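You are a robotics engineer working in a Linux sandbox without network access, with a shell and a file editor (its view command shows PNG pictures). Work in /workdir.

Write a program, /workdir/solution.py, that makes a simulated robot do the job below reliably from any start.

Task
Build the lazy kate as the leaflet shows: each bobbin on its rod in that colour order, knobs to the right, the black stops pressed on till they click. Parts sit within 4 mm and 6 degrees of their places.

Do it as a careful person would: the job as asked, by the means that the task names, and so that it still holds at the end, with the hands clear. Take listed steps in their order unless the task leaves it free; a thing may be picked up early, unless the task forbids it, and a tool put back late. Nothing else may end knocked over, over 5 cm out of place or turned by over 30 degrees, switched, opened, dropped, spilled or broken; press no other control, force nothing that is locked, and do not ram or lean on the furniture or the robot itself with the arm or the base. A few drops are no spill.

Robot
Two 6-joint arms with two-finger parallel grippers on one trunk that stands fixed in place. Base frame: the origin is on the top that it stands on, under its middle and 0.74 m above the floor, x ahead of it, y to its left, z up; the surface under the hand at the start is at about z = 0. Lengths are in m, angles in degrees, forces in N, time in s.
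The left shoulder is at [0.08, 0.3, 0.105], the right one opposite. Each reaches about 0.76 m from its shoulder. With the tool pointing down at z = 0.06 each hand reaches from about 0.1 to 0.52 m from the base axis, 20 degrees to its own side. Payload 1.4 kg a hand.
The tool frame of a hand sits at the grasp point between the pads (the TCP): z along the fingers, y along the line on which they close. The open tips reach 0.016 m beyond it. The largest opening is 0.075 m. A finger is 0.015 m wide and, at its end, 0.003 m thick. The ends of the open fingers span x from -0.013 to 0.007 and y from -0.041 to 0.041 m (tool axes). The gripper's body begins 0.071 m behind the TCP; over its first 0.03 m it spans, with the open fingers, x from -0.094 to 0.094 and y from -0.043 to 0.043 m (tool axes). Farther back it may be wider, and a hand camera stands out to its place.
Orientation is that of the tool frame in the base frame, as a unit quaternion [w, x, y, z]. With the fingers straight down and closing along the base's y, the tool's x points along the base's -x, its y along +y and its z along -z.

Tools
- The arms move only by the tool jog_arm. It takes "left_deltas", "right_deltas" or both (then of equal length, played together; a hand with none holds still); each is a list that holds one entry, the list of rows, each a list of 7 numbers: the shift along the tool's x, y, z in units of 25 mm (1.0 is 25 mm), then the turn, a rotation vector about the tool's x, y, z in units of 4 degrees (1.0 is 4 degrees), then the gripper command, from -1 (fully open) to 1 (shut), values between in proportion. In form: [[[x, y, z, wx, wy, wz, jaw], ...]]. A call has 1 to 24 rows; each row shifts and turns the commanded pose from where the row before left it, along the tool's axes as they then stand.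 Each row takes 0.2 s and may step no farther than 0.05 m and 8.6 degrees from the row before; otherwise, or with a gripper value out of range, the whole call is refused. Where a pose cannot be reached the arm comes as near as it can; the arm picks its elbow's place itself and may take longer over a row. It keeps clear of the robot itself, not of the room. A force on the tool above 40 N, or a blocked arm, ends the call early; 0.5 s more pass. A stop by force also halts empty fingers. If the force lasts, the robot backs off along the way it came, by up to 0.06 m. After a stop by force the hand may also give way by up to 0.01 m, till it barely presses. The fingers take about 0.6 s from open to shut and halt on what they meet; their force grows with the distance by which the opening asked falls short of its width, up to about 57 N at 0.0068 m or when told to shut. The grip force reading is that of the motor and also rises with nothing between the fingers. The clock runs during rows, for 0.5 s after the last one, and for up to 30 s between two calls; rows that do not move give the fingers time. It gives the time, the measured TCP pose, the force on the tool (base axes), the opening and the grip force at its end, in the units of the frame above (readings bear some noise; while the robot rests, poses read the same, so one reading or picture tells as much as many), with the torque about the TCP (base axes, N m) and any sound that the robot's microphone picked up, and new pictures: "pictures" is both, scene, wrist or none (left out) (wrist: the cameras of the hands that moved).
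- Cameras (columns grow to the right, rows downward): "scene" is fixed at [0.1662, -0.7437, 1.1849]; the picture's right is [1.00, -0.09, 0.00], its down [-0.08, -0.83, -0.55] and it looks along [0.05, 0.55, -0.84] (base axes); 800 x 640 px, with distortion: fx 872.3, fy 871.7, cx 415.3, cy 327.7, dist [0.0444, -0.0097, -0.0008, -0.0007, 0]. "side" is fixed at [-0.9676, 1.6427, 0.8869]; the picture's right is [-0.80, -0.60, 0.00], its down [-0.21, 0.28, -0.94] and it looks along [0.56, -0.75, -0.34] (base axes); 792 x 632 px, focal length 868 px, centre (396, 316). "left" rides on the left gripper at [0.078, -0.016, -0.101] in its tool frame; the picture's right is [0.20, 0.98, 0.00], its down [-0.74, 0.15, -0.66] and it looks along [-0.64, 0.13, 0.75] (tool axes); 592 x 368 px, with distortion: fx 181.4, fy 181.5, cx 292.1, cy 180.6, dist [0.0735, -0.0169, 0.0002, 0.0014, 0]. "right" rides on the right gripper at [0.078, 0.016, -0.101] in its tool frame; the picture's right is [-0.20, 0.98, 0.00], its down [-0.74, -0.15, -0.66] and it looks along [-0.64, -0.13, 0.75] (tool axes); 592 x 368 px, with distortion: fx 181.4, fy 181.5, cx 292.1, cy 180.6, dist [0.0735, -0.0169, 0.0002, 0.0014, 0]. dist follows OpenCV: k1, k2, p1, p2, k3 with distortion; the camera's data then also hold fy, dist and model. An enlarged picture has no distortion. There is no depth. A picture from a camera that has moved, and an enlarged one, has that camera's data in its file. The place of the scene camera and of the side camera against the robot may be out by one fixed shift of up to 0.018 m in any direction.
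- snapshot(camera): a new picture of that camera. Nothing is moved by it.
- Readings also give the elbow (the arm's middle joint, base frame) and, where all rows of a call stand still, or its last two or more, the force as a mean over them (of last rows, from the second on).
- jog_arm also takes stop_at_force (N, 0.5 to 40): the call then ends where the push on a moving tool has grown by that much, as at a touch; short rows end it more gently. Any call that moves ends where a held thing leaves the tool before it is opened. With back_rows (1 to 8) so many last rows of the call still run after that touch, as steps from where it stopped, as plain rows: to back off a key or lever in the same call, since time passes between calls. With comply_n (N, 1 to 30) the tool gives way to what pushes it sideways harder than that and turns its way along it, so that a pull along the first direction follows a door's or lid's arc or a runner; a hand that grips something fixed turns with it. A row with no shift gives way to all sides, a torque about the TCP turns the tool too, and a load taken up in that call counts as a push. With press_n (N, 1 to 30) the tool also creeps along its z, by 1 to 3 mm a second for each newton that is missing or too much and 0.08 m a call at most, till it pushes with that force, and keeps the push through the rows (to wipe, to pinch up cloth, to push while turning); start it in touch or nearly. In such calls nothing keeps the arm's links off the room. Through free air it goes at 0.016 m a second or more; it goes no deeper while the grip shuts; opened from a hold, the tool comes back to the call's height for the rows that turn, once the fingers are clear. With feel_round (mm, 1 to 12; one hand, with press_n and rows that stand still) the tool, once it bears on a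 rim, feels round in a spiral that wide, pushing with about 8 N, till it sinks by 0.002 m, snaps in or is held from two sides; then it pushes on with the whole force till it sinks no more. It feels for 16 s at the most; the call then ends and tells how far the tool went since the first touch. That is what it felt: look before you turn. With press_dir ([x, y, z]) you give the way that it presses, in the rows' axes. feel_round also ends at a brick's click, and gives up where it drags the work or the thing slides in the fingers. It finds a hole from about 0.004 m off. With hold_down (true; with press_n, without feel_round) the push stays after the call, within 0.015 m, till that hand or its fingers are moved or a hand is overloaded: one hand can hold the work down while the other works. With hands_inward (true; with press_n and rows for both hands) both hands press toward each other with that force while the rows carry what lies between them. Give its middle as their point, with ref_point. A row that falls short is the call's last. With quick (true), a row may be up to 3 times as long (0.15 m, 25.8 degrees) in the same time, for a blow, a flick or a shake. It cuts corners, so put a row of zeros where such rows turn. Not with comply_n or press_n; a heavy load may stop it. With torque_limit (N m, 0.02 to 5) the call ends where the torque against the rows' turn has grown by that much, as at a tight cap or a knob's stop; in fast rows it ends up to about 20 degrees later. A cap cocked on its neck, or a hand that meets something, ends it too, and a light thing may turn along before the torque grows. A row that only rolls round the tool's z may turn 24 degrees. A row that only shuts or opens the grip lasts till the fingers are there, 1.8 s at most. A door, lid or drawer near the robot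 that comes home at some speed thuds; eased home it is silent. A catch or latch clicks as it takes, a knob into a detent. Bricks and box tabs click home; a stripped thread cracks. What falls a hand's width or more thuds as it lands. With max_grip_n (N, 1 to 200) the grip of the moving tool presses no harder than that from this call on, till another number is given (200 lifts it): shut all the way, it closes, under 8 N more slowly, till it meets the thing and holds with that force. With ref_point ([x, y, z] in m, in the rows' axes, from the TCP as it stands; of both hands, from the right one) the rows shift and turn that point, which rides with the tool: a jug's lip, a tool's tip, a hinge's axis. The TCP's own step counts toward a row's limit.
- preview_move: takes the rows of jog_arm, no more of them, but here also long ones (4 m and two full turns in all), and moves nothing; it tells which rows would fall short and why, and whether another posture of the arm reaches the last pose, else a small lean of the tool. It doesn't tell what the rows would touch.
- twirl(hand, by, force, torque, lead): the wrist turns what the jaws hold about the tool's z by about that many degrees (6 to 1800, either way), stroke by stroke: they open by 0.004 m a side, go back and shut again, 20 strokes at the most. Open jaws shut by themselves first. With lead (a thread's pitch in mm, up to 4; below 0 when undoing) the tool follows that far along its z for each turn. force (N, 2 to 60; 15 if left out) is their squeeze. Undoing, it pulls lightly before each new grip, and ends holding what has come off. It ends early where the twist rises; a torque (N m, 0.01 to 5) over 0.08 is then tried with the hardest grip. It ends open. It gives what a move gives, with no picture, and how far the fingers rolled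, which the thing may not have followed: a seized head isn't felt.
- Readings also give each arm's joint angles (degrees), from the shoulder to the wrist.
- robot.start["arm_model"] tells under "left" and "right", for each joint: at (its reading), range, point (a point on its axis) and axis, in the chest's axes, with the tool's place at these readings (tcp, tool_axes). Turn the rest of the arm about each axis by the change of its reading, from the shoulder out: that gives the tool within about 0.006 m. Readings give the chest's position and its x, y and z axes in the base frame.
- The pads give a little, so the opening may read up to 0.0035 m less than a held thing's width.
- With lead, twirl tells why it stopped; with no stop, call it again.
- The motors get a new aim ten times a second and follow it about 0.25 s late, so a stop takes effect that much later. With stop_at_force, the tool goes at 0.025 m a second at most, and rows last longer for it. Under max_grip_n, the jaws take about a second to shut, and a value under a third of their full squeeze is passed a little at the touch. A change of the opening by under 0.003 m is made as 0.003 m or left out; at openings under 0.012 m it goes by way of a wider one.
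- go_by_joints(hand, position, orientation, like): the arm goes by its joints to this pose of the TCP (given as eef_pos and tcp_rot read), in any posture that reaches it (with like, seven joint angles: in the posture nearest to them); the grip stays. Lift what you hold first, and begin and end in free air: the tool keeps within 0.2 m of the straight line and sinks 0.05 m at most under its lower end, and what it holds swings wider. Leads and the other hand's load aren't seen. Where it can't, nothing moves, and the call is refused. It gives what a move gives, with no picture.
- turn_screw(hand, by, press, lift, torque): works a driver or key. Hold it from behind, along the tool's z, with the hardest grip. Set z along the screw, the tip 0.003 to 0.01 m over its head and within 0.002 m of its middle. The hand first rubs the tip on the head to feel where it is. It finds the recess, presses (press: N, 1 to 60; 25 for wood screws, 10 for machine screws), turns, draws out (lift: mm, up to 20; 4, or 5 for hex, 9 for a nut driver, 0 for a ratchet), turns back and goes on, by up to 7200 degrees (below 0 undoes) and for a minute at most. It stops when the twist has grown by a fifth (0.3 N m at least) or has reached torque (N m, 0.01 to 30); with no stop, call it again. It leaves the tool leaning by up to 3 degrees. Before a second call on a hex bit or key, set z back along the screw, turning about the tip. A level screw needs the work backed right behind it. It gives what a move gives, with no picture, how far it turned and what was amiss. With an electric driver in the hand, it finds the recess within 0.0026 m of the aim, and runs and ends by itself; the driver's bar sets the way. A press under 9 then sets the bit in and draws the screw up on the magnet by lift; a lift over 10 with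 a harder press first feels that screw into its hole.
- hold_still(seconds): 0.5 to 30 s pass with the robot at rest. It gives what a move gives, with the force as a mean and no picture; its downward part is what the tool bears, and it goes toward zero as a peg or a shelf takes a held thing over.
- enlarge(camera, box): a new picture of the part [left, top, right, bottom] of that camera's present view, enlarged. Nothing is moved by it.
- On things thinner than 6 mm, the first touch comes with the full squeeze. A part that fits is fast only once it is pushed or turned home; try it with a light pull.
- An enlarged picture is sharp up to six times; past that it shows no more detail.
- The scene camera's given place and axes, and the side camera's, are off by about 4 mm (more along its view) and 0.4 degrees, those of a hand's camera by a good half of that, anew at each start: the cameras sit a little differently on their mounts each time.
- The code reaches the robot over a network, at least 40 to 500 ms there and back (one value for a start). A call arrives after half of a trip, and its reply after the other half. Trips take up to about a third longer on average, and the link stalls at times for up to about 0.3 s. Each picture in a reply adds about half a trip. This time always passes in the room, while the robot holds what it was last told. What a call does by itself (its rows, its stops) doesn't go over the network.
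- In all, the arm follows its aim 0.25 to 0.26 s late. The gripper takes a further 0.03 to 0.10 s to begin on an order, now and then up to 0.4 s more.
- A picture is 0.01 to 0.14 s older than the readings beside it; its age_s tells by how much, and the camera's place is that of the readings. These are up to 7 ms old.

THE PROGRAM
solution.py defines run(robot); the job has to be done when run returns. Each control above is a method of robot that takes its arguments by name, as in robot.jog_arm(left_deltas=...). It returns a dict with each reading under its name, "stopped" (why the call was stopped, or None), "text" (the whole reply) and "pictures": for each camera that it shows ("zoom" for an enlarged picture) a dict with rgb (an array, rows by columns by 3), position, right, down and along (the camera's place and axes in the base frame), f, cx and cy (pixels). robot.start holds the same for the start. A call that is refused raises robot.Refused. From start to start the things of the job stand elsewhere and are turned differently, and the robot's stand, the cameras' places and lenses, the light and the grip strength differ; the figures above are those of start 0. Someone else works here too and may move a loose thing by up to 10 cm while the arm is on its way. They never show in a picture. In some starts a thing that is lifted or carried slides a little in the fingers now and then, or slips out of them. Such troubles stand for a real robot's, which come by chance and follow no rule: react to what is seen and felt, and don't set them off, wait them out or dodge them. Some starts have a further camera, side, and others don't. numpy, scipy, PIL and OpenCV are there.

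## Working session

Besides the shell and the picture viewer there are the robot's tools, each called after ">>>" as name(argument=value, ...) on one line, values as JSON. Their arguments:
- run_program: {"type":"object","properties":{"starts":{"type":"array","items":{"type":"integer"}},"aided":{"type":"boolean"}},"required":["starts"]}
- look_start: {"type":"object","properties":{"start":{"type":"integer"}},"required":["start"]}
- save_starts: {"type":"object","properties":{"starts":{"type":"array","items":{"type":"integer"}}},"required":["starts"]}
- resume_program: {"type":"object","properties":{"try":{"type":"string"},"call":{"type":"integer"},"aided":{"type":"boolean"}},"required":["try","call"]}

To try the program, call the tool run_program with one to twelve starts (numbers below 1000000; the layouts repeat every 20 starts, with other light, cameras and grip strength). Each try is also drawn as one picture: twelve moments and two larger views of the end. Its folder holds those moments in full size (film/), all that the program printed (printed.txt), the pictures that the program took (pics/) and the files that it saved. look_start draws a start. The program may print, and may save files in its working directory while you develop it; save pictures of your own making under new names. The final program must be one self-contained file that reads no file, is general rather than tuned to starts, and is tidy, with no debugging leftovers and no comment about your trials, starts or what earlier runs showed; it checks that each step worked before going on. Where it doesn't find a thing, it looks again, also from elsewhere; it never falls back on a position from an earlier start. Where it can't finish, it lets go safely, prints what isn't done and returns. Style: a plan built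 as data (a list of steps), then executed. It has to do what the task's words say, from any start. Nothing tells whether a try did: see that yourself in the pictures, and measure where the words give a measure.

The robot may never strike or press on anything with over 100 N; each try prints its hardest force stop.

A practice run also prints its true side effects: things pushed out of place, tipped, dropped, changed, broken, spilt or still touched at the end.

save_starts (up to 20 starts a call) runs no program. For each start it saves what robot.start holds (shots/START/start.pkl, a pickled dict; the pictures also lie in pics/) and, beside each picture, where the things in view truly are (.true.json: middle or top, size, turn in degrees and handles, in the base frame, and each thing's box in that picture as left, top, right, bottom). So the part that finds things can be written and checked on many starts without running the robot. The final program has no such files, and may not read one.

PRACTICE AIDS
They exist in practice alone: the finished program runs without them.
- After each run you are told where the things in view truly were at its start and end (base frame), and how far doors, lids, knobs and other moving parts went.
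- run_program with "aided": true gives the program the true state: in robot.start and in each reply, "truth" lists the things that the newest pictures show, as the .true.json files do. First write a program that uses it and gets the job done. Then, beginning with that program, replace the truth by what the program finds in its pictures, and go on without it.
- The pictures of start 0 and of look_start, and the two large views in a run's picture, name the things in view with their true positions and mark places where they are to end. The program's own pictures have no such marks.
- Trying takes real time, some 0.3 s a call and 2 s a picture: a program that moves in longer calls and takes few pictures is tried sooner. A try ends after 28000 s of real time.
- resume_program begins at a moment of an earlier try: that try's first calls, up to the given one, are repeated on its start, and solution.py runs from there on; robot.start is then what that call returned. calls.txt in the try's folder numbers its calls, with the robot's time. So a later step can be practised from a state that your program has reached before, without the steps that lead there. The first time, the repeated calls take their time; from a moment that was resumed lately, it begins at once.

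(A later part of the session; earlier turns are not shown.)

```bash
cd /workdir; cat src/c_parts.py src/d_vision.py
```

```text
# ---------------------------------------------------------------- the parts and the gripper

MAT_TOP, BASE_TOP = 8, 10
SLOT_X, SLOT_Y, SLOT_FLOOR = 12, 51, -2
POST_X, POST_FLOOR = -107, -5.5
HOLE_PITCH, HOLE_Z = 68, 12
ROD_TIP = 141


def base_shape():
    shape = Shape().box((0, 0, -0.1), (248, 144, 19.8), "base").ring((POST_X, 0, 9.8), Z, 6.3, True)
    for y in (-SLOT_Y, SLOT_Y):
        for s in (-1, 1):
            shape.line((SLOT_X - 100.3, y + s * 6.3, 9.8), (SLOT_X + 100.3, y + s * 6.3, 9.8), -s * Y)
            shape.line((SLOT_X + s * 100.3, y - 6.3, 9.8), (SLOT_X + s * 100.3, y + 6.3, 9.8), -s * X)
    return shape


def board_shape():
    shape = Shape().box((0, 0, -0.1), (199.8, 12, 61.8), "board")
    for x in (-HOLE_PITCH, 0, HOLE_PITCH):
        for y in (-6, 6):
            shape.ring((x, y, HOLE_Z), Y, 3.4, True)
    return shape


def bobbin_shape(colour):
    shape = Shape().lathe(Y, [(-37.4, 20), (-22.5, 22), (22.5, 22), (37.4, 20)], colour, (0, 3))
    for s in (-1, 1):
        shape.lathe(Y, [(s * 37.4, 27), (s * 41.6, 27), (s * 42.6, 26)], "flange", (0, 2))
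        shape.ring((0, s * 42.6, 0), Y, 4.1, True)
    return shape


def rod_shape():
    """Its origin is the middle of the knob."""
    shape = Shape().lathe(Y, [(-12, 8), (-9, 11), (9, 11), (12, 9)], "knob")
    return shape.lathe(Y, [(12, 3), (ROD_TIP - 4.8, 3), (ROD_TIP, 0.4)], "steel", (0, 2))


def stop_shape():
    return Shape().lathe(Y, [(-9.6, 11), (5.6, 11), (9.6, 8)], "stop").ring((0, -9.6, 0), Y, 2.8, True)


def post_shape():
    """Its origin is the middle of the foot."""
    shape = Shape().lathe(Z, [(0, 4.9), (1, 5.9), (67.5, 5.9), (68.5, 4.9)], "post", (1, 2))
    return shape.hoop((0, 0, 77.5), X, 8.8, 1.3, "brass")


def tray_shape():
    """The mat with the cradles that the parts come in; its origin is on the table."""
    shape = Shape().box((2, 0, 5), (282, 851, 6), "mat", False).box((2, 0, 3.5), (290, 860, 7), "rail", False)

    def cradle(x, y, size):
        shape.box((x, y, MAT_TOP + size[2] / 2), size, "rail")

    for s in (-1, 1):
        shape.line((2 + s * 141, -420, MAT_TOP), (2 + s * 141, 420, MAT_TOP))
        shape.line((-135, s * 425.5, MAT_TOP), (139, s * 425.5, MAT_TOP))
        for x in (-87.8, 2.2, 92.2):
            cradle(x + s * 21, 165, (5.8, 92, 4.2))
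        for x in (-97.8, -42.8, 12.2):
            cradle(x + s * 10.5, 265, (3.8, 20, 2.2))
        for y in (335, 395):
            cradle(2, y + s * 10.4, (120, 7, 11.1))
    cradle(92, 265, (31.7, 31.7, 17.3))
    cradle(2, -261.7, (194, 8, 19.3))
    cradle(2, -377.8, (194, 8, 11.3))
    return shape


# Cross sections of a finger: height, front, back, inner face, outer face.
FINGER = [(16, 7, -5.2, 0, 3), (-10.5, 7.35, -29, 1, 7.5), (-40, 7.75, -55, 2, 19.2),
          (-48, 8, -72, 2.3, 23), (-55, 8, -96, 2.5, 23), (-65, 8, -96, 3, 23)]


@lru_cache(maxsize=64)
def gripper_shape(opening):
    shape = Shape()
    for s in (-1, 1):
        sections = [[(x, s * (opening / 2 + y), z) for x in (front, back) for y in (inner, outer)]
                    for z, front, back, inner, outer in FINGER]
        for lower, upper in zip(sections, sections[1:]):
            shape.solid(lower + upper, "finger")
        tip, bend, root = sections[:3]
        for a, b in ((tip[1], bend[1]), (bend[1], root[1]), (tip[0], tip[1]), (tip[0], tip[2]), (tip[2], bend[2])):
            shape.line(a, b)
    shape.box((-43, 0, -72), (110, max(92, opening + 46), 28), SCREEN, False)
    shape.box((-44, 0, -140), (62, 62, 110), SCREEN, False)
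    return shape.box((30, 0, -122), (90, 46, 16), SCREEN, False).box((86, 0, -110), (30, 64, 30), SCREEN, False)


def link_shape(joints):
    """The upper arm, the forearm and the wrist: the room to leave them, and the core that hides things."""
    shape, ball = Shape(), np.vstack([np.eye(3), -np.eye(3), SIGNS / np.sqrt(3)])
    for radii, material in (((55, 100, 60, 50, 35), AIR), ((45, 55, 35, 30, 30), SCREEN)):
        balls = [joint / MM + radius * ball for joint, radius in zip(joints[1:], radii)]
        for a, b in zip(balls, balls[1:]):
            shape.solid(np.vstack([a, b]), material)
    return shape


def surroundings_shape():
    """Room that is left to the things round the tray."""
    shape = Shape().solid([(x, y, z) for x, z in ((150, 0), (275, 270), (400, 0)) for y in (-350, 350)], AIR)
    return shape.box((0, 565, 55), (400, 200, 110), AIR, False).box((0, -565, 33), (400, 200, 66), AIR, False)


# ---------------------------------------------------------------- what is where, and how surely

PIXEL_ORIGIN = -0.5
EDGE_NOISE = 1.2


class Node:
    """A rigid thing or a camera, placed against its parent. Its unknowns are a twist in its own axes."""
    size = 6

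    def __init__(self, name, local, shape=None, parent=None):
        self.name, self.local, self.shape, self.parent = name, local, shape, parent
        self.slot = slice(0, 0)

    @property
    def T(self):
        return self.local if self.parent is None else self.parent.T @ self.local

    def basis(self):
        return np.eye(6)[:, :self.size]

    def nudge(self, step):
        self.local = self.local @ twist_pose(self.basis() @ step)

    def memento(self):
        return self.local

    def restore(self, memento):
        self.local = memento


class Scenery(Node):
    """Something that is only in the way."""
    size = 0


class View:
    """A picture and the node of the camera that took it."""

    def __init__(self, picture, camera):
        self.camera, self.rgb = camera, picture["rgb"]
        self.focus = np.array([picture["f"], picture.get("fy", picture["f"])])
        self.centre = np.array([picture["cx"], picture["cy"]]) + PIXEL_ORIGIN
        self.dist = picture.get("dist")
        self.extent = np.array(self.rgb.shape[1::-1])
        self.smooth = cv2.GaussianBlur(self.rgb.astype(np.float32), (0, 0), 0.6)

    def pixels(self, points):
        """Pixels of points that are given in the camera's frame."""
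        p = points[..., :2] / np.maximum(points[..., 2:], 1e-3)
        if self.dist is not None:
            k1, k2, p1, p2, _ = self.dist
            x, y = p[..., 0], p[..., 1]
            r2 = np.minimum(x * x + y * y, 3.5)
            gain = 1 + k1 * r2 + k2 * r2 * r2
            p = np.stack([x * gain + 2 * p1 * x * y + p2 * (r2 + 2 * x * x),
                          y * gain + 2 * p2 * x * y + p1 * (r2 + 2 * y * y)], -1)
        return p * self.focus + self.centre

    def inside(self, uv, margin):
        return np.all((uv > margin) & (uv < self.extent - 1 - margin), -1)

    def colours(self, uv, image=None):
        uv = uv.astype(np.float32)
        return cv2.remap(self.smooth if image is None else image, uv[..., 0], uv[..., 1], cv2.INTER_LINEAR,
                         borderMode=cv2.BORDER_REPLICATE)


def camera_pose(picture):
    return pose(picture["position"], square(np.array([picture["right"], picture["down"], picture["along"]]).T))


def edge_odds(step, expected, known):
    """Log odds that a step of tone is the expected edge rather than a plain face or another edge."""
    def density(centre, width):
        return np.exp(-0.5 * np.sum(((step - centre) / width) ** 2, -1)) / np.prod(width, -1)

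    chroma = np.linalg.norm(expected[..., 1:], axis=-1, keepdims=True)
    width = np.concatenate([0.35 + 0.2 * np.abs(expected[..., :1]) + 0.1 * chroma,
                            0.07 + 0.15 * chroma + 0.15 * np.abs(expected[..., 1:])], -1)
    any_edge = density(0, np.array([0.7, 0.3, 0.3]))
    plain = density(0, np.array([0.06, 0.035, 0.035]))
    this_edge = np.where(known, density(0.85 * expected, width), any_edge)
    return np.clip(np.log((0.9 * this_edge + 0.1 * any_edge + 1e-9) / (0.3 * plain + 0.7 * any_edge + 1e-9)) + 1, -2, 4)


class Marks:
    """Points on the edges that a view should show, with the step of tone to expect across each."""

    def __init__(self, world, view, things, spacing, reach):
        self.view, self.things = view, things
        camera = view.camera.T
        rows = []
        for index, thing in enumerate(things):
            T = inv(camera) @ thing.T
            outline = thing.shape.outline(inv(T)[:3, 3])
            points = apply(T, outline[:, :3])
            uv = view.pixels(points)
            seen = (points[:, 2] > 0.015) & view.inside(uv, 3)
            outline, points, uv = outline[seen], points[seen], uv[seen]
            along, hollow, vague = (view.pixels(points + outline[:, k:k + 3] @ T[:3, :3].T) - uv for k in (3, 6, 9))
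            travelled = np.cumsum(np.linalg.norm(along, axis=1)) // spacing
            pick = np.flatnonzero(np.diff(travelled, prepend=0))
            normal = unit(along)[:, ::-1] * [1, -1]
            rows.append(np.c_[np.full(len(uv), index), outline[:, :3], points, uv, normal,
                              np.sign(np.sum(hollow * normal, 1)), np.sum(vague * normal, 1)][pick])
        rows = np.vstack(rows)
        points, normal = rows[:, 4:7], rows[:, 9:11]
        aside = np.c_[normal, np.zeros(len(rows))] * points[:, 2:] * reach / view.focus[0]
        rays = unit(np.vstack([points, points + aside, points - aside])) @ camera[:3, :3].T
        core, look, owner, screened = (a.reshape(3, len(rows), *a.shape[1:]) for a in world.cast(camera[:3, 3], rays))
        own = np.array([world.nodes.index(t) for t in things])[rows[:, 0].astype(int)]
        for side, sign in ((1, 1), (2, -1)):
            look[side, (rows[:, 11] == sign) & (owner[side] == own), 0] -= 0.75
        distance = np.linalg.norm(points, axis=1)
        keep = (core[0] > distance - 0.1 * MM) & np.all(screened > distance, 0)
        expected = (look[1] - look[2])[keep]
        self.known = ~np.isnan(expected[:, 0])
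        self.expected = np.nan_to_num(expected)
        self.owner, self.local = rows[keep, 0].astype(int), rows[keep, 1:4]
        self.normal, self.vague = normal[keep], rows[keep, 12]

    def __len__(self):
        return len(self.owner)

    def linearise(self, world):
        """The marks' pixels, and how they move with the world's unknowns."""
        to_camera = inv(self.view.camera.T)
        own_motion = world.motion(self.view.camera)
        uv, jacobian = np.zeros((len(self), 2)), np.zeros((len(self), 2, world.count))
        for index, thing in enumerate(self.things):
            mine = self.owner == index
            points = apply(to_camera @ thing.T, self.local[mine])
            uv[mine] = self.view.pixels(points)
            by_shift = np.stack([self.view.pixels(points + 1e-5 * axis) - uv[mine] for axis in (X, Y, Z)], -1) / 1e-5
            by_twist = np.concatenate([by_shift, np.cross(points[:, None], by_shift)], -1)
            jacobian[mine] = by_twist @ (adjoint(to_camera) @ (world.motion(thing) - own_motion))
        return uv, jacobian

    def odds(self, uv, reach, image=None):
        """Edge odds with the marks at these pixels (marks by trials by 2)."""
        aside = reach * self.normal[:, None]
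        step = tone(self.view.colours(uv + aside, image)) - tone(self.view.colours(uv - aside, image))
        return np.where(self.view.inside(uv, 1), edge_odds(step, self.expected[:, None], self.known[:, None, None][..., 0]), -0.5)

    def candidates(self, uv, span, count=4):
        """The clearest edges along each mark's normal: their offsets in pixels and their odds."""
        offsets = np.arange(-span - 2.5, span + 2.6, 0.5)
        track = uv[:, None] + offsets[:, None] * self.normal[:, None]
        tangent = (self.normal[:, ::-1] * [-1, 1])[:, None]
        profile = sum(self.view.colours(track + k * tangent) for k in (-1.5, 0, 1.5)) / 3
        slope = np.linalg.norm(profile[:, 6:-2] - profile[:, 2:-6], axis=-1)
        tones = tone(profile)
        odds = edge_odds(tones[:, 8:] - tones[:, :-8], self.expected[:, None], self.known[:, None])[:, 1:-1]
        before, here, after = slope[:, :-2], slope[:, 1:-1], slope[:, 2:]
        odds[(here <= before) | (here < after) | (here < 4) | ~self.view.inside(track[:, 5:-5], 2)] = -np.inf
        best = np.argsort(-odds, 1)[:, :count]
        place = offsets[5:-5] + 0.25 * (before - after) / np.minimum(before - 2 * here + after, -1e-6)
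        return np.take_along_axis(place, best, 1), np.take_along_axis(odds, best, 1)


class Support:
    """How many of each thing's marks lay on fitting edges, view by view."""

    def __init__(self, marks=(), fitting=()):
        self.counts = defaultdict(list)
        for m, fits in zip(marks, fitting):
            for index, thing in enumerate(m.things):
                self.counts[thing].append((int(np.sum(fits[m.owner == index])), int(np.sum(m.owner == index))))

    def share(self, thing, pick=min):
        """The share of fitting marks in the worst (or best) of the views that show the thing well; nan if none does."""
        least = max([15] + [0.25 * total for _, total in self.counts[thing]])
        return pick((found / total for found, total in self.counts[thing] if total >= least), default=np.nan)

    def overall(self, thing):
        found, total = np.sum([(0, 10)] + self.counts[thing], 0)
        return found / total

    def score(self, thing, toll=0.4):
        return sum(found - toll * total for found, total in self.counts[thing])


class World:
    """All nodes with one joint covariance, corrected by fitting edges to pictures (an iterated Kalman filter)."""

    def __init__(self):
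        self.nodes, self.count, self.cov = [], 0, np.zeros((0, 0))
        self.random = np.random.default_rng(0)

    def add(self, node, deviation=()):
        node.slot = slice(self.count, self.count + node.size)
        self.nodes.append(node)
        self.count += node.size
        self.cov = np.pad(self.cov, (0, node.size))
        self.loosen(node, deviation)
        return node

    def loosen(self, node, deviation, frame=None):
        """Grow less sure of the node; the deviations are along its own axes or those of another frame."""
        root = np.diag(deviation) if frame is None else adjoint(inv(node.T) @ frame) * deviation
        self.cov[node.slot, node.slot] += root @ root.T

    def motion(self, node):
        """The node's twist in the base frame per unit of each unknown."""
        result = np.zeros((6, self.count))
        while node is not None:
            result[:, node.slot] = adjoint(node.T) @ node.basis()
            node = node.parent
        return result

    def hand_over(self, node, parent):
        """Let the node ride with another parent from now on."""
        change = np.eye(self.count)
        change[node.slot] = adjoint(inv(node.T)) @ (self.motion(node) - self.motion(parent))
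        node.local = node.T if parent is None else inv(parent.T) @ node.T
        node.parent = parent
        self.cov = change @ self.cov @ change.T

    def put(self, node, parent, local, deviation):
        """Forget where the node was thought to be, and place it anew."""
        node.parent, node.local = parent, local
        self.cov[node.slot], self.cov[:, node.slot] = 0, 0
        self.loosen(node, deviation)

    def cast(self, eye, rays):
        """Per ray: distance to the first core, tone and node of the first face, distance to the first screen."""
        depth, core, screened = np.full((3, len(rays)), np.inf)
        look, owner = np.full((len(rays), 3), np.nan), np.full(len(rays), -1)
        for index, node in enumerate(self.nodes):
            if node.shape is None:
                continue
            T = node.T
            for near, entry, deep, face, material in node.shape.hits(apply(inv(T), eye), rays @ T[:3, :3]):
                if material == SCREEN:
                    screened[near] = np.minimum(screened[near], entry)
                    continue
                core[near] = np.minimum(core[near], deep)
                first = entry < depth[near]
                depth[near[first]], owner[near[first]] = entry[first], index
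                shade = 0.4 * (face[first] @ T[2, :3] - 1)
                look[near[first]] = tone(COLOURS[material]) + shade[:, None] * X
        return core, look, owner, screened

    def memento(self):
        return [node.memento() for node in self.nodes], self.cov.copy()

    def restore(self, memento):
        for node, kept in zip(self.nodes, memento[0]):
            node.restore(kept)
        self.cov = memento[1].copy()

    def fit(self, views, things):
        """Correct all unknowns so that the edges of these things lie on those in the views, and tell how well they do."""
        values, vectors = np.linalg.eigh(self.cov)
        root = (vectors * np.sqrt(np.maximum(values, 0)))[:, values > 1e-13]
        start = self.memento()

        def move_to(state):
            self.restore(start)
            step = root @ state
            for node in self.nodes:
                if node.size:
                    node.nudge(step[node.slot])

        def sight(spacing, reach):
            marks = [m for m in (Marks(self, view, things, spacing, reach) for view in views) if len(m)]
            return [(m, uv, jacobian @ root) for m in marks for uv, jacobian in [m.linearise(self)]]

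        state, covariance = np.zeros(root.shape[1]), np.eye(root.shape[1])
        support, sights = Support(), sight(7, 3)
        blur = np.percentile(np.concatenate([np.linalg.norm(J, axis=(1, 2)) for _, _, J in sights]), 80) if sights else 0
        while blur > 2.5:
            reach = float(np.clip(blur / 2.5, 2.5, 9))
            sights = sight(max(9, 2 * reach), reach)
            if sights:
                state, covariance = self._gather(sights, state, covariance, reach)
                move_to(state)
            blur = 0 if reach < 4 else 1.2 * reach
        for widths in ((3, 2.2, 1.6, 1.2, 1), (1.4, 1, 0.8, 0.6, 0.6)):
            sights = sight(6, 2)
            if sights:
                state, covariance, fitting = self._settle(sights, state, widths)
                support = Support([m for m, _, _ in sights], fitting)
                move_to(state)
        self.cov = root @ covariance @ root.T
        self.surprise, self.sights = np.linalg.norm(state), sights  # dev
        return support

    def search(self, view, things, reach, step, yaws, count):
        """The likeliest places of things that moved together on the table, as poses of the first of them."""
        first, kept, found = things[0], things[0].local, []
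        image = cv2.GaussianBlur(view.smooth, (0, 0), 1.2)
        ticks = np.arange(-reach, reach + 1, step) * MM
        offsets = np.stack(np.meshgrid(ticks, ticks, [0]), -1).reshape(-1, 3)
        to_camera, start = inv(view.camera.T), first.T
        for yaw in yaws:
            turned = pose(start[:3, 3], turn(Z, yaw)[:3, :3] @ start[:3, :3])
            first.local = kept @ inv(start) @ turned
            marks = Marks(self, view, things, 9, 3)
            if len(marks):
                points = np.vstack([apply(things[i].T, p) for i, p in zip(marks.owner, marks.local)])
                score = np.concatenate([marks.odds(view.pixels(apply(to_camera, points[:, None] + part)), 3, image).sum(0)
                                        for part in np.array_split(offsets, len(offsets) // 1000 + 1)])
                grid = score.reshape(len(ticks), -1).astype(np.float32)
                peaks = np.flatnonzero(grid == cv2.dilate(grid, np.ones((5, 5))))
                found += [(score[i], pose(offsets[i]) @ turned) for i in peaks[np.argsort(-score[peaks])[:count]]]
        first.local = kept
        return sorted(found, key=lambda pair: -pair[0])[:count]

    def _gather(self, sights, state, covariance, reach):
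        """Random search, narrowing step by step, for the state with the best edge odds."""
        images = [cv2.GaussianBlur(m.view.smooth, (0, 0), reach / 2.5) for m, _, _ in sights]
        flat = np.vstack([J.reshape(-1, len(state)) for _, _, J in sights])
        root = np.linalg.cholesky(covariance)
        _, gains, directions = np.linalg.svd(flat @ root, full_matrices=False)
        axes = root @ directions[:max(np.sum(gains > 0.5 * np.sqrt(len(flat) / 2)), 1)].T
        trials = self.random.normal(size=(900, axes.shape[1])) * 1.2
        trials[0] = 0
        for _ in range(7):
            score = -0.5 * np.sum((state + trials @ axes.T) ** 2, 1) * 4
            for (marks, uv, J), image in zip(sights, images):
                moved = uv[:, None] + np.einsum("nij,tj->nti", J @ axes, trials, optimize=True)
                score += np.maximum(marks.odds(moved, reach, image), -0.5).sum(0)
            elite = trials[np.argsort(-score)[:24]]
            parents = elite[self.random.integers(0, 24, (3, 300))]
            parents[0] = elite[(24 * self.random.random(300) ** 2).astype(int)]
            trials = np.vstack([elite, parents[0] + 0.4 * (parents[1] - parents[2])
                                + 0.02 * self.random.normal(size=parents[0].shape)])
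        narrow = flat.T @ flat / (len(flat) * (reach / 4) ** 2)
        return state + axes @ elite[0], np.linalg.inv(np.eye(len(state)) + narrow)

    @staticmethod
    def _settle(sights, state, widths):
        """Least squares on the nearest fitting edges, with a narrowing tolerance; also tells which marks fit."""
        found = [m.candidates(uv, np.ceil(3 * widths[0])) for m, uv, _ in sights]
        offsets, odds = (np.vstack(a) for a in zip(*found))
        J = np.c_[np.vstack([np.einsum("ni,nij->nj", m.normal, jacobian) for m, _, jacobian in sights]),
                  block_diag(*(m.vague[:, None] for m, _, _ in sights))]
        count = len(state)
        origin = state = np.pad(state, (0, len(sights)))
        for width in widths:
            misses = offsets - (J @ (state - origin))[:, None]
            belief = np.exp(np.minimum(odds, 2.5) - 0.5 * (misses / width) ** 2)
            belief /= belief.sum(1, keepdims=True) + 1
            weight = belief.sum(1)
            goal = (belief * offsets).sum(1) / (weight + 1e-9) + J @ origin
            trust = weight / (EDGE_NOISE * width / widths[-1]) ** 2
            covariance = np.linalg.inv(np.eye(len(state)) + J.T @ (J * trust[:, None]))
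            state = covariance @ (J.T @ (trust * goal))
        fitting = np.split(weight > 0.4, np.cumsum([len(m) for m, _, _ in sights])[:-1])
        return state[:count], covariance[:count, :count], fitting


class Sighting:
    """How much the pixels of an enlarged view speak for a shape that the world lacks: by colour, and as edges facing each way."""

    def __init__(self, world, view, shape):
        self.view, self.shape = view, shape
        T = view.camera.T
        view.camera = Node(view.camera.name, T)
        uv = np.stack(np.meshgrid(*(np.arange(0, size, 2) for size in view.extent)), -1)
        rays = unit(np.dstack([(uv - view.centre) / view.focus, np.ones(uv.shape[:2])])).reshape(-1, 3) @ T[:3, :3].T
        core, look, _, screened = (a.reshape(*uv.shape[:2], *a.shape[1:]) for a in world.cast(T[:3, 3], rays))
        self.depth = np.pad(np.minimum(core, screened)[1:-1, 1:-1], 1)
        tones = tone(view.colours(uv))

        def paler(colour):
            return (colour - tone(COLOURS["mat"])) * (1, 0.75, 0.75) - 0.1 * X

        def density(colour):
            chroma = np.abs(paler(colour)) * (0, 1, 1)
            width = (0.33, 0.03, 0.03) + 0.1 * chroma + 0.03 * np.linalg.norm(chroma, axis=-1, keepdims=True)
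            return np.exp(-0.5 * np.sum(((tones - paler(colour)) / width) ** 2, -1)) / (15.7 * np.prod(width, -1)) + 0.5

        known = ~np.isnan(look[..., 0])
        tones -= np.median((tones - paler(look))[known & (screened > core)], 0) if np.any(known & (screened > core)) else 0
        materials, self.materials = np.unique(shape.creases[1], return_inverse=True)
        colours, usual = [tone(COLOURS[material]) for material in materials], np.where(known, density(look), 12)
        self.faces = np.float32([np.clip(np.log(density(colour) / usual), -2, 2) for colour in colours])
        image = cv2.GaussianBlur(view.smooth, (0, 0), 1)
        steps = [tone(view.colours(uv - way[:2], image)) - tone(view.colours(uv + way[:2], image)) for way in circle(0, Z, 3, 16)[0]]
        self.edges = np.float32([[np.maximum(edge_odds(step, np.nan_to_num(colour - look) - 0.15 * X, known), -1)
                                  for step in steps] for colour in colours])

    def score(self, rotations, places, count):
        """The evidence for the shape with its middle at these places, from so many points on its creases."""
        T, (points, inner, one, other) = self.view.camera.T, self.shape.creases[0][:, :count]
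        rotations, places = np.float32(T[:3, :3].T @ rotations), np.float32(apply(inv(T), places))
        eyes = -np.einsum("nij,ni->nj", rotations, places)
        a, b = (eyes @ normals.T - np.sum(normals * points, 1) for normals in (one, other))
        n, k = np.nonzero(a * b < 0)
        outward = one[k] * np.abs(b[n, k, None]) + other[k] * np.abs(a[n, k, None])
        outward, points, inner = (np.einsum("nij,nj->ni", rotations[n], v) for v in (outward, points[k], inner[k]))
        way = np.round(np.arctan2(outward[:, 1], outward[:, 0]) * 8 / np.pi).astype(int)
        total = 0
        for spots, maps, index in ((points + places[n], self.edges, [way]), (inner + places[n], self.faces, [])):
            u, v = np.clip(self.view.pixels(spots) / 2 + 0.5, 0, np.subtract(self.depth.shape[::-1], 1)).astype(int).T
            total += (np.linalg.norm(spots, axis=1) < self.depth[v, u] + 6 * MM) * maps[(self.materials[k], *index, v, u)]
        return np.bincount(n, total, len(places))


def likely_poses(sightings, axis, middle, scatter, random):
    """Poses round a place, likeliest first, at which the sighted shape may have come to rest: a search by climbing."""
    shape, count = sightings[0].shape, 60000
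    points = shape.creases[0][0]
    levers = np.maximum([np.linalg.norm(np.cross(points, way), axis=1).max() for way in (X, Y, Z)], 12 * MM)

    def score(rotations, places, samples=None):
        batches = zip(*(np.array_split(a, len(a) // 1000 + 1) for a in (rotations, places)))
        seen = np.concatenate([sum(sighting.score(*batch, samples) for sighting in sightings) for batch in batches])
        lowest = ((rotations[:, 2] @ points[:80].T).min(1) + places[:, 2]) / MM
        slope = np.arcsin(np.clip(rotations[:, 2] @ axis, -1, 1))
        return seen - 5 * np.abs(lowest - np.clip(lowest, 0, 65)) - 150 * np.sin(2 * slope) ** 2

    angles = np.c_[random.uniform(0, 360, count), random.normal(random.choice((0, 0, 0, 0, 90, -90), count), 10),
                   random.uniform(0, 360, count)]
    rotations = Rotation.from_euler("ZYX", angles, degrees=True).as_matrix() @ np.roll(np.eye(3), -np.argmax(axis), 0)
    places = np.c_[random.normal(middle[:2], scatter * MM, (count, 2)),
                   (5 + random.exponential(18, count)) * MM - (rotations[:, 2] @ points[:80].T).min(1)]
    scores = score(rotations, places, len(points) // 3)
    for keep, stride in ((600, 15), (300, 12), (150, 9), (75, 6), (40, 4), (20, 3)):
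        order = np.argsort(-scores)
        cells = np.c_[places / (6 * MM), np.abs(rotations @ axis) * 2][order].round()
        best = order[np.sort(np.unique(cells, axis=0, return_index=True)[1])[:keep]]
        rotations, places = rotations[best], places[best]
        for _ in range(6):
            size = (len(places), 12, 6)
            steps = random.normal(0, stride * MM, size) * (random.random(size) < 0.6) * np.linspace(0, 1, 12)[:, None]
            places = (places[:, None] + steps[..., :3] @ rotations.transpose(0, 2, 1)).reshape(-1, 3)
            rotations = np.repeat(rotations, 12, 0) @ Rotation.from_rotvec((steps[..., 3:] / levers).reshape(-1, 3)).as_matrix()
            scores = score(rotations, places)
            best = scores.reshape(-1, 12).argmax(1) + 12 * np.arange(size[0])
            rotations, places, scores = rotations[best], places[best], scores[best]
    return [pose(places[k], rotations[k]) @ pose(-shape.middle) for k in np.argsort(-scores)]
```

```bash
cd /workdir; cat src/e_arms.py src/f_kit.py
```

```text
# ---------------------------------------------------------------- the arms

JOINTS = [0, 1, 3, 4, 5, 6]
JOINT_DOUBT = np.array([1, 1, 1.2, 2.5, 2.2, 2.2]) * DEG
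STIFFNESS = np.array([290, 290, 290, 13.5, 13.5, 13.5])  # N m per radian
PLAY = spread(1.0, 0.35)
FULL_OPENING = 75


class Hand(Node):
    """A gripper. Its unknowns are the offsets of the six joint readings and a play that changes as it moves."""
    size = 12

    def __init__(self, side, start):
        super().__init__(side, np.eye(4))
        model, chest = start["arm_model"][side], pose(start["chest position"], np.transpose(start["chest axes"]))
        self.zero, self.limits = np.radians(model["at"])[JOINTS], np.radians(model["range"])[JOINTS]
        self.pivots = apply(chest, np.array(model["point"])[JOINTS])
        self.axes = unit(np.array(model["axis"])[JOINTS]) @ chest[:3, :3].T
        self.home = chest @ pose(model["tcp"], square(np.transpose(model["tool_axes"])))
        self.errors = np.zeros(12)
        self.read(start)
        self.command, self.asked_opening, self.held, self.width = self.reading, FULL_OPENING, None, 0
        self.side = 1 if side == "left" else -1
        self.mount = inv(self.reading) @ camera_pose(start["pictures"][side])

    def chain(self, joints):
        """The tool's pose, its twist per joint and the joints' places."""
        R, t, axes, pivots = np.eye(3), np.zeros(3), [], []
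        for axis, pivot, angle in zip(self.axes, self.pivots, joints - self.zero):
            axes.append(R @ axis)
            pivots.append(R @ pivot + t)
            R = R @ rot(axis * angle)
            t = pivots[-1] - R @ pivot
        T = pose(t, R) @ self.home
        return T, np.c_[np.cross(axes, T[:3, 3] - pivots) @ T[:3, :3], axes @ T[:3, :3]].T, np.array(pivots)

    def solve(self, T):
        """The joint readings at which the tool truly has this pose, or None."""
        joints = self.zero.copy()
        joints[0] = np.arctan2(*(T[1::-1, 3] - self.pivots[0, 1::-1]))
        for _ in range(50):
            now, jacobian, _ = self.chain(joints)
            miss = pose_twist(inv(now) @ T)
            if np.abs(miss).max() < 1e-4:
                return joints - self.errors[:6]
            step = np.linalg.solve(jacobian.T @ jacobian + 1e-5 * np.eye(6), jacobian.T @ miss)
            joints += step * min(1, 0.5 / np.abs(step).max())
        return None

    def nearest(self, T, slack=3):
        """Joint readings within their ranges that put the tool at this place, turned as nearly as can be."""
        low, high = (self.limits + np.array([slack, -slack]) * DEG).T
        joints, weights = self.solve(T), np.repeat([1, 0.01], 3)
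        if joints is not None and np.all((low <= joints) & (joints <= high)):
            return joints
        joints = np.clip(self.zero if joints is None else joints, low, high)
        for _ in range(30):
            now, jacobian, _ = self.chain(joints + self.errors[:6])
            jacobian, miss = weights[:, None] * jacobian, weights * pose_twist(inv(now) @ T)
            free = np.ones(6, bool)
            for _ in range(3):
                step = np.linalg.solve((jacobian * free).T @ (jacobian * free) + 2e-5 * np.eye(6), miss @ jacobian * free)
                free &= ~((joints <= low) & (step < 0) | (joints >= high) & (step > 0))
            joints = np.clip(joints + step * min(1, 0.3 / (np.abs(step).max() + 1e-9)), low, high)
        return joints

    def tool(self, joints):
        """The tool's true pose at these joint readings."""
        return self.chain(joints + self.errors[:6])[0]

    def feasible(self, T, slack=3):
        return self.tool(self.nearest(T, slack))

    def pushing(self, T, force, point):
        """The pose to ask of the soft joints so that the tool stays at T while it pushes so at a point."""
        joints = self.nearest(T, 0)
        now, jacobian, _ = self.chain(joints + self.errors[:6])
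        wrench = np.r_[force @ T[:3, :3], np.cross(point - T[:3, 3], force) @ T[:3, :3]]
        return T @ inv(now) @ self.tool(joints + wrench @ jacobian / STIFFNESS)

    def slack(self, T):
        """Degrees left to the nearest joint limit at this pose."""
        joints = self.solve(T)
        return -90 if joints is None else np.min([joints - self.limits[:, 0], self.limits[:, 1] - joints]) / DEG

    def error(self, joints):
        """The true pose of the tool as seen from the pose that is read."""
        return inv(self.chain(joints)[0]) @ self.chain(joints + self.errors[:6])[0] @ twist_pose(self.errors[6:])

    def reading_at(self, T):
        joints = self.solve(T)
        return T @ inv(self.error(self.joints if joints is None else joints))

    def presumed_command(self):
        """What the joints are aiming at after a call that fell short, as the force tells."""
        if np.linalg.norm(self.force) < 10:
            return self.reading
        return self.reading_at(self.pushing(self.T, -self.force, self.T[:3, 3]))

    @contextmanager
    def supposed_at(self, T):
        """Within this block the world has the arm at another pose."""
        kept = self.local, self.shape, self.links.shape
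        self.local, self.links.shape = T, link_shape(self.chain(self.nearest(T, 0))[2])
        self.shape = self.shape if self.held else gripper_shape(self.asked_opening)
        yield
        self.local, self.shape, self.links.shape = kept

    def grips(self):
        return -5 < self.opening - self.width < 2

    def read(self, reply):
        w, *xyz = reply[self.name + "_tcp_rot"]
        self.reading = pose(reply[self.name + "_eef_pos"], Rotation.from_quat([*xyz, w]).as_matrix())
        self.joints = np.radians(reply[self.name + "_joint angles"])[JOINTS]
        self.force = np.array(reply[self.name + "_force"])
        self.opening = reply[self.name + "_grip_width"] / MM
        self.shape = gripper_shape(round(self.opening, 1))
        self.twists = np.c_[self.chain(self.joints + self.errors[:6])[1], np.eye(6)]
        self.restore(self.errors)

    def basis(self):
        return self.twists

    def nudge(self, step):
        self.restore(self.errors + step)

    def memento(self):
        return self.errors

    def restore(self, memento):
        self.errors = memento
        self.local = self.reading @ self.error(self.joints)


class Setback(Exception):
    """Something didn't go as planned; the step is to be tried again."""


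class Unreachable(Setback):
    """A hand can't get to where it is wanted."""


class Rig:
    """The robot's motions and cameras, which keep the world model up to date."""

    def __init__(self, robot):
        self.robot, self.world = robot, World()
        self.troubles = Setback, robot.Refused, np.linalg.LinAlgError
        self.left, self.right = self.hands = [Hand(side, robot.start) for side in ("left", "right")]
        for hand in self.hands:
            self.world.add(hand, np.r_[JOINT_DOUBT, PLAY])
            hand.camera = self.world.add(Node(hand.name, hand.mount, parent=hand), spread(2, 0.25))
            hand.links = self.world.add(Scenery("links", np.eye(4), link_shape(hand.chain(hand.joints)[2])))
        self.arms = [*self.hands, self.left.links, self.right.links]
        self.scene = self.world.add(Node("scene", camera_pose(robot.start["pictures"]["scene"])), spread(7, 0.4))
        self.lenses = {camera: View(robot.start["pictures"][camera.name], camera)
                       for camera in (self.scene, self.left.camera, self.right.camera)}

    def call(self, tool, **arguments):
        reply = getattr(self.robot, tool)(**arguments)
        for hand in self.hands:
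            if hand.held and re.search("heard:.*(snap|click)", reply["text"]):
                hand.held.clicked = True
            joints = hand.joints
            hand.read(reply)
            keep = np.r_[np.ones(6), np.full(6, np.exp(-np.linalg.norm(hand.joints - joints) / (50 * DEG)))]
            hand.restore(hand.errors * keep)
            self.world.cov[hand.slot] *= keep[:, None]
            self.world.cov[:, hand.slot] *= keep
            self.world.loosen(hand, np.r_[np.zeros(6), PLAY * np.sqrt(1.01 - keep[-1] ** 2)])
            hand.links.shape = link_shape(hand.chain(hand.joints)[2])
        return reply

    def play(self, tracks):
        """Send each hand along its list of commanded poses; tells whether all of them were within reach."""
        count = max(map(len, tracks.values()))
        for first in range(0, count, 24):
            pieces = {hand: [hand.command] + [track[min(k, len(track) - 1)] for k in range(first, min(first + 24, count))]
                      for hand, track in tracks.items()}
            rows = {hand.name + "_deltas": [[[*(pose_twist(inv(A) @ B) / spread(25, 4)).tolist(),
                                              1 - 2 * hand.asked_opening / FULL_OPENING]
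                                             for A, B in zip(piece, piece[1:])]] for hand, piece in pieces.items()}
            reply = self.call("jog_arm", **rows)
            short = [hand for hand in pieces if reply["stopped"] or f"{hand.name} hand out of reach" in reply["text"]]
            for hand, piece in pieces.items():
                hand.command = hand.presumed_command() if hand in short else piece[-1]
            if reply["stopped"]:
                raise Setback(reply["stopped"])
            for hand in self.hands:
                if hand.held and not hand.grips():
                    raise Setback(f"the {hand.held.name} slipped from the fingers")
            if short:
                return False
        return True

    def move(self, paths, speed=25):
        """Move the hands through true poses, by at most `speed` millimetres a row."""
        return self.play({hand: glide([hand.command] + [hand.reading_at(T) for T in path], speed, min(speed / 3, 8))
                          for hand, path in paths.items()})

    def nudge(self, hand, goals, speed):
        """As `move`, but reckoned from where the hand has come to rest, so that its lag is kept out."""
        lag = hand.command @ inv(hand.reading)
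        self.play({hand: glide([hand.command] + [lag @ hand.reading_at(T) for T in goals], speed, speed / 2)})

    def settle(self, hand, goal, mm=1.0, degrees=0.6, point=np.eye(4)):
        """Work a point that rides with the hand towards its goal against the joints' friction; ease off if it is held up."""
        command, force, first = hand.command, hand.force, gap(hand.T @ point, goal @ point)[0]
        for _ in range(4):
            miss = gap(hand.T @ point, goal @ point)
            if miss[0] < mm and miss[1] < degrees:
                return
            if np.linalg.norm(hand.force) > np.linalg.norm(force) + 12:
                break
            share = np.clip(1 - 1 / max(miss[0], 1), 0.55, 1)
            self.play({hand: glide([hand.command, hand.command @ inv(hand.T) @ blend(hand.T, goal, share)], 4, 2)})
        if gap(hand.T @ point, goal @ point)[0] > max(2 * mm, 0.7 * first):
            self.play({hand: glide([hand.command, command], 4, 2)})

    def lower(self, hand, mm):
        """Go straight down, step by step, till the hand bears on something or has gone so far."""
        forces = []
        while len(forces) < mm / 3 and max(forces, default=0) < min(forces + [3]) + 6:
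            self.play({hand: [shift(z=-3) @ hand.command]})
            forces.append(hand.force[2])

    def grip(self, hand, opening):
        hand.asked_opening = min(opening, FULL_OPENING)
        self.play({hand: [hand.command] * 2})

    def clearance(self, hand, T, ignore=(), opening=None, limit=14):
        """Millimetres between the hand at this pose, with what it holds, and all else."""
        points = apply(T, gripper_shape(round(hand.opening if opening is None else opening)).skin)
        if hand.held:
            points = np.vstack([points, apply(T @ hand.held.local, hand.held.shape.skin)])
        return self.room(points, (hand, hand.links, hand.held, *ignore), limit)

    def room(self, points, ignore, limit):
        room = min(limit * MM, points[:, 2].min())
        for node in self.world.nodes:
            if node.shape is not None and node not in ignore:
                room = node.shape.distance(points, node.T, room)
        return room / MM

    def elbow_room(self):
        """Millimetres between either gripper and the other arm, up to what the robot wants."""
        return min(other.links.shape.distance(apply(hand.T, hand.shape.skin), np.eye(4), 35 * MM)
                   for hand, other in (self.hands, self.hands[::-1])) / MM

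    def in_sight(self, camera, points):
        """The share of these points that a camera sees."""
        lens, eye, local = self.lenses[camera], camera.T[:3, 3], apply(inv(camera.T), points)
        core, _, _, screened = self.world.cast(eye, unit(points - eye))
        free = np.minimum(core, screened) > np.linalg.norm(local, axis=1) - MM
        return np.mean(free & (local[:, 2] > 0) & lens.inside(lens.pixels(local), 25))

    def route(self, hand, goal):
        """Poses that take the hand up, across by its joints and down to the goal, clear of all that is in the way."""
        opening = hand.opening if hand.held else max(hand.opening, hand.asked_opening)
        with hand.supposed_at(goal):
            crowded = self.elbow_room() < 10
        if crowded or hand.slack(goal) < 0:
            raise Unreachable(f"the {hand.name} hand can't reach its goal")
        rooms = [self.clearance(hand, T, opening=opening) - 3 for T in (hand.T, goal)]
        for margin in (10, 4, -5):
            for height in np.arange(max(hand.T[2, 3], goal[2, 3]), 0.26, 0.012):
                first, last = (hand.nearest(pose((*T[:2, 3], height), T[:3, :3])) for T in (hand.T, goal))
                count = int(max(np.abs(last - first).max() / (6 * DEG), gap(hand.tool(first), hand.tool(last))[0] / 22)) + 1
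                across = [hand.tool(joints) for joints in np.linspace(first, last, count + 1)]
                up, down = glide([hand.T, across[0]], 22, 6)[:-1], glide([across[-1], goal], 22, 6)
                legs = (across, margin), (up, min(margin, rooms[0])), (down, min(margin, rooms[1]))
                if all(self.clearance(hand, T, opening=opening) >= room for leg, room in legs for T in leg):
                    return [hand.feasible(T, 1) for T in up] + across + [hand.feasible(T, 1) for T in down[:-1]] + [goal]
        raise Unreachable(f"the {hand.name} hand has no free way")

    def travel(self, hand, goal):
        for _ in range(2):
            self.move({hand: self.route(hand, goal)}, 28)
            if np.any(np.greater(gap(hand.reading, hand.command), (6, 2.5))):
                hand.command = hand.reading
            if np.all(np.less(gap(hand.T, goal), (7, 3))):
                return
        raise Unreachable(f"the {hand.name} hand didn't get to its goal")

    def picture(self, camera, points=None, zoom=1.0):
        """A view from a camera, enlarged round these points by `zoom` at the most."""
        lens = self.lenses[camera]
        if points is None:
            picture = self.robot.snapshot(camera=camera.name)["pictures"][camera.name]
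        else:
            uv = np.clip(lens.pixels(apply(inv(camera.T), np.atleast_2d(points))), 0, lens.extent)
            half = lens.extent / 2 * np.clip(np.max(1.1 * np.ptp(uv, axis=0) / lens.extent), 1 / zoom, 1)
            middle = np.clip((uv.min(0) + uv.max(0)) / 2, half, lens.extent - half)
            box = np.r_[middle - half, middle + half].tolist()
            picture = self.robot.enlarge(camera=camera.name, box=box)["pictures"]["zoom"]
        if camera.parent is not None:
            hand = camera.parent
            hand.reading = camera_pose(picture) @ inv(hand.mount)
            hand.restore(hand.errors)
        return View(picture, camera)


# ---------------------------------------------------------------- the kit

def end_grasp(side, lean, room):
    """Fingertips round a knob or a stop, leaning away from the board that will be `room` from its middle."""
    sin, cos = np.sin(lean * DEG), np.cos(lean * DEG)
    height = 7 * sin + 16 * cos - 6
    edge = 5.2 * cos + 16 * sin + (19 - height - 5.2 * sin + 16 * cos) * np.tan(max(42 - lean, 0) * DEG)
    return shift(0, side * (edge + 2 - room), height) @ aim(-90 * side, -lean * side)


def blunt_grasp(lean):
    """Fingertips round a knob, with their straight edges towards the board."""
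    sin, cos = np.sin(lean * DEG), np.cos(lean * DEG)
    return shift(0, 9 - 7 * cos - 16 * sin, 5.2 * sin + 16 * cos - 6) @ aim(-90, lean)


def tip_grasp(depth, yaw, lean):
    """Fingertips that reach so deep below the origin, closing across the y axis and leaning along it."""
    sin, cos = np.sin(lean * DEG), np.cos(lean * DEG)
    return shift(0, -16 * sin, 7 * abs(sin) + 16 * cos - depth) @ aim(yaw, lean)


@dataclass(eq=False)
class Hold:
    """A part's width in the jaws and the pose of the tool on it."""
    width: float
    grasp: np.ndarray


@dataclass(eq=False)
class Kind:
    """What parts of one kind have in common."""
    play: tuple  # how far off its seat it may seem: millimetres each way, and degrees
    turns: list  # the turns that leave it as it is
    axis: np.ndarray = None  # its long or round axis
    headroom: float = 0  # how far above a grasp the fingers are clear of it
    holds: list = ()  # to put it in its seat by, best first
    odd_holds: list = ()  # to move it by where it lies amiss
    odd_rests: list = ()  # the other ways in which it may be set down
    twins: list = ()  # the turns that hardly change its outline
    shows: float = 0.38  # the least share of its edges that shows when it is held


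SAME, ABOUT_FACE = np.eye(4), turn(Z, 180)
ROLLS = [turn(Y, angle) for angle in sorted({*range(-40, 41, 10), *range(-160, 181, 20)}, key=abs)]

BASE = Kind(play=(1, 1, 1, 1), turns=[SAME])
BOARD = Kind(
    play=(3.5, 3.5, 3.2, 4), turns=[SAME, ABOUT_FACE], axis=X, headroom=42,
    holds=[Hold(12, shift(x, 0, 17) @ aim(0, 0, lean)) for x, lean in ((-10, 15), (-20, 22), (-30, 28), (0, 5))],
    odd_holds=[hold for x in (0, -20, 20, -40, 40, -60, 60) for lean in (0, 20, -20) for roll in (0, 180)
               for hold in (Hold(12, turn(X, roll) @ shift(x, 0, 17) @ aim(0, 0, lean)),
                            Hold(62, turn(X, roll + 90) @ shift(x) @ turn(Z, -90) @ tip_grasp(3, 90, lean)))],
    odd_rests=[turn(X, 90), turn(X, -90)], twins=[turn(X, 180)])
BOBBIN = Kind(
    play=(4.5, 9, 5.5, 4), turns=ROLLS + [ABOUT_FACE @ roll for roll in ROLLS], axis=Y, headroom=52,
    holds=[Hold(44, shift(y=7) @ aim(-90, lean)) for lean in (-33, -26, -18, -10)],
    odd_holds=[Hold(44, shift(y=7) @ aim(-90, lean)) for lean in (-10, -25, -40, -50)])
ROD = Kind(
    play=(4, 6, 4, 4), turns=ROLLS, axis=Y, headroom=30,
    holds=[Hold(22, grasp) for grasp in (end_grasp(-1, 25, 12), end_grasp(-1, 20, 12), blunt_grasp(24), blunt_grasp(18),
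                                         end_grasp(-1, 15, 12), blunt_grasp(30))],
    odd_holds=[Hold(22, tip_grasp(6, yaw, lean)) for lean in (0, 20, -20) for yaw in (90, -90)])
STOP = Kind(
    play=(4, 6, 4, 5), turns=ROLLS, axis=Y, headroom=30,
    holds=[Hold(22, end_grasp(1, lean, 9.6)) for lean in (38, 45, 30, 24)],
    odd_holds=[Hold(22, tip_grasp(6, yaw, lean)) for lean in (0, 20, -20, 35, -35, 50, -50) for yaw in (90, -90)],
    twins=[ABOUT_FACE])
POST = Kind(
    play=(3.5, 3.5, 4, 6), turns=[SAME, ABOUT_FACE], axis=Z, headroom=62, shows=0.22,
    holds=[Hold(12, shift(z=36) @ aim(-90, lean) @ shift(-1, 0, -16)) for lean in (-20, -28, -10, 0)],
    odd_holds=[Hold(12, shift(z=42) @ turn(Z, spin) @ turn(X, 90) @ tip_grasp(4, yaw, lean)) for spin in range(0, 180, 15)
               for yaw, lean in ((-90, -45), (90, -35), (90, 0), (-90, 0), (90, 20), (-90, 20))],
    odd_rests=[turn(Y, 90), turn(Y, -90)], twins=[turn(Z, spin) for spin in (30, 60, 90, 120, 150)])

# Slides in the fingers that are tried when a held part isn't seen where it was: millimetres down, degrees round.
SLIDES = [(0, -21), (0, -14), (0, -7), (0, 7), (0, 14), (0, 21), (10, 0), (20, 0)]

BOARD_Z = SLOT_FLOOR + 31
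ROD_Z = BOARD_Z + HOLE_Z
KNOB_Y = -SLOT_Y - 6 - 12
STOP_Y = SLOT_Y + 6 + 10
FAR, MIDDLE, NEAR = SLOT_X + HOLE_PITCH, SLOT_X, SLOT_X - HOLE_PITCH


def drawn(tip_y, x=0.0, z=0.0):
    """A rod against its seat when its tip is there, swivelled in the right board's hole."""
    hole, lever = shift(y=-SLOT_Y - KNOB_Y), max(tip_y + SLOT_Y, 50)
    return hole @ turn(X, z / lever / DEG) @ turn(Z, -x / lever / DEG) @ inv(hole) @ shift(y=tip_y - ROD_TIP - KNOB_Y)


# Each part: its kind and shape, its cradle (against the tray) and its seat (against the base).
KIT = {
    "base": (BASE, base_shape(), (0, 0, 18), (0, 0, 0)),
    "right board": (BOARD, board_shape(), (2, 335, 39), (SLOT_X, -SLOT_Y, BOARD_Z)),
    "left board": (BOARD, board_shape(), (2, 395, 39), (SLOT_X, SLOT_Y, BOARD_Z)),
    "teal bobbin": (BOBBIN, bobbin_shape("teal"), (6.6, 165, 34.4), (FAR, 0, ROD_Z)),
    "yellow bobbin": (BOBBIN, bobbin_shape("yellow"), (-83.4, 165, 34.4), (MIDDLE, 0, ROD_Z)),
    "red bobbin": (BOBBIN, bobbin_shape("red"), (96.6, 165, 34.4), (NEAR, 0, ROD_Z)),
    "far rod": (ROD, rod_shape(), (-72.8, -376.8, 26.8), (FAR, KNOB_Y, ROD_Z)),
    "middle rod": (ROD, rod_shape(), (2.2, -376.8, 26.8), (MIDDLE, KNOB_Y, ROD_Z)),
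    "near rod": (ROD, rod_shape(), (77.2, -376.8, 26.8), (NEAR, KNOB_Y, ROD_Z)),
    "far stop": (STOP, stop_shape(), (14.2, 265.5, 18.5), (FAR, STOP_Y, ROD_Z)),
    "middle stop": (STOP, stop_shape(), (-40.8, 265.5, 18.5), (MIDDLE, STOP_Y, ROD_Z)),
    "near stop": (STOP, stop_shape(), (-95.8, 265.5, 18.5), (NEAR, STOP_Y, ROD_Z)),
    "post": (POST, post_shape(), (92.2, 265.1, 10), (POST_X, 0, POST_FLOOR)),
}


class Part(Node):
    """A part of the kit. `lay` is where it was picked up, `grasp` the tool's pose on it, `placing` its turn in its seat."""

    def __init__(self, name, kind, shape, cradle, seat, tray):
        super().__init__(name, shift(*cradle), shape, tray)
        self.kind, self.seat = kind, shift(*seat)
        self.round, self.clicked, self.astray, self.lost = kind.axis is Y, False, False, False
        self.lay, self.placing, self.grasp = self.local, SAME, SAME

    def upright(self):
        """Its pose, with no roll about the axis if it is round."""
        return level(self.T) if self.round else self.T

    def corners(self, margin=0):
        """The corners of a box round it, in the base frame."""
        return apply(self.T, self.shape.middle + SIGNS * (np.ptp(self.shape.skin, axis=0) / 2 + margin * MM))

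    def resting(self, spot, attitude):
        """Its pose when it rests, turned so, with its middle above a spot."""
        return pose(spot - apply(attitude, self.shape.middle) * (1, 1, 0) - apply(attitude, self.shape.skin)[:, 2].min() * Z) @ attitude

    def askew(self):
        """Whether it has slid far from where the fingers took it."""
        return bool(np.any(np.greater(gap(inv(self.local), self.grasp), (12, 14))))

    def miss(self):
        """How far it is from its seat: millimetres and degrees, in the base's axes."""
        T = inv(self.base.T @ self.seat) @ self.T
        if self.round:
            T = level(T)
        return min((pose_twist(T @ symmetry) / spread(1, 1) for symmetry in self.kind.turns),
                   key=lambda twist: np.linalg.norm(twist[3:]))

    def tip(self):
        """A rod's tip: millimetres aside of its seat, to the left of the base's middle and above its seat."""
        return (apply(inv(self.base.T) @ self.T, ROD_TIP * MM * Y) - self.seat[:3, 3] * (1, 0, 1)) / MM

    def lodged(self):
        """Whether it is at its seat or, being a rod, in its hole in the right board."""
        if self.kind is not ROD:
            return np.linalg.norm(self.miss()[:3]) < 15
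        hole = (inv(self.T) @ self.base.T @ self.seat @ shift(y=-SLOT_Y - KNOB_Y))[:3, 3] / MM
        return np.hypot(hole[0], hole[2]) < 8 and self.tip()[1] > -SLOT_Y - 1.5
```

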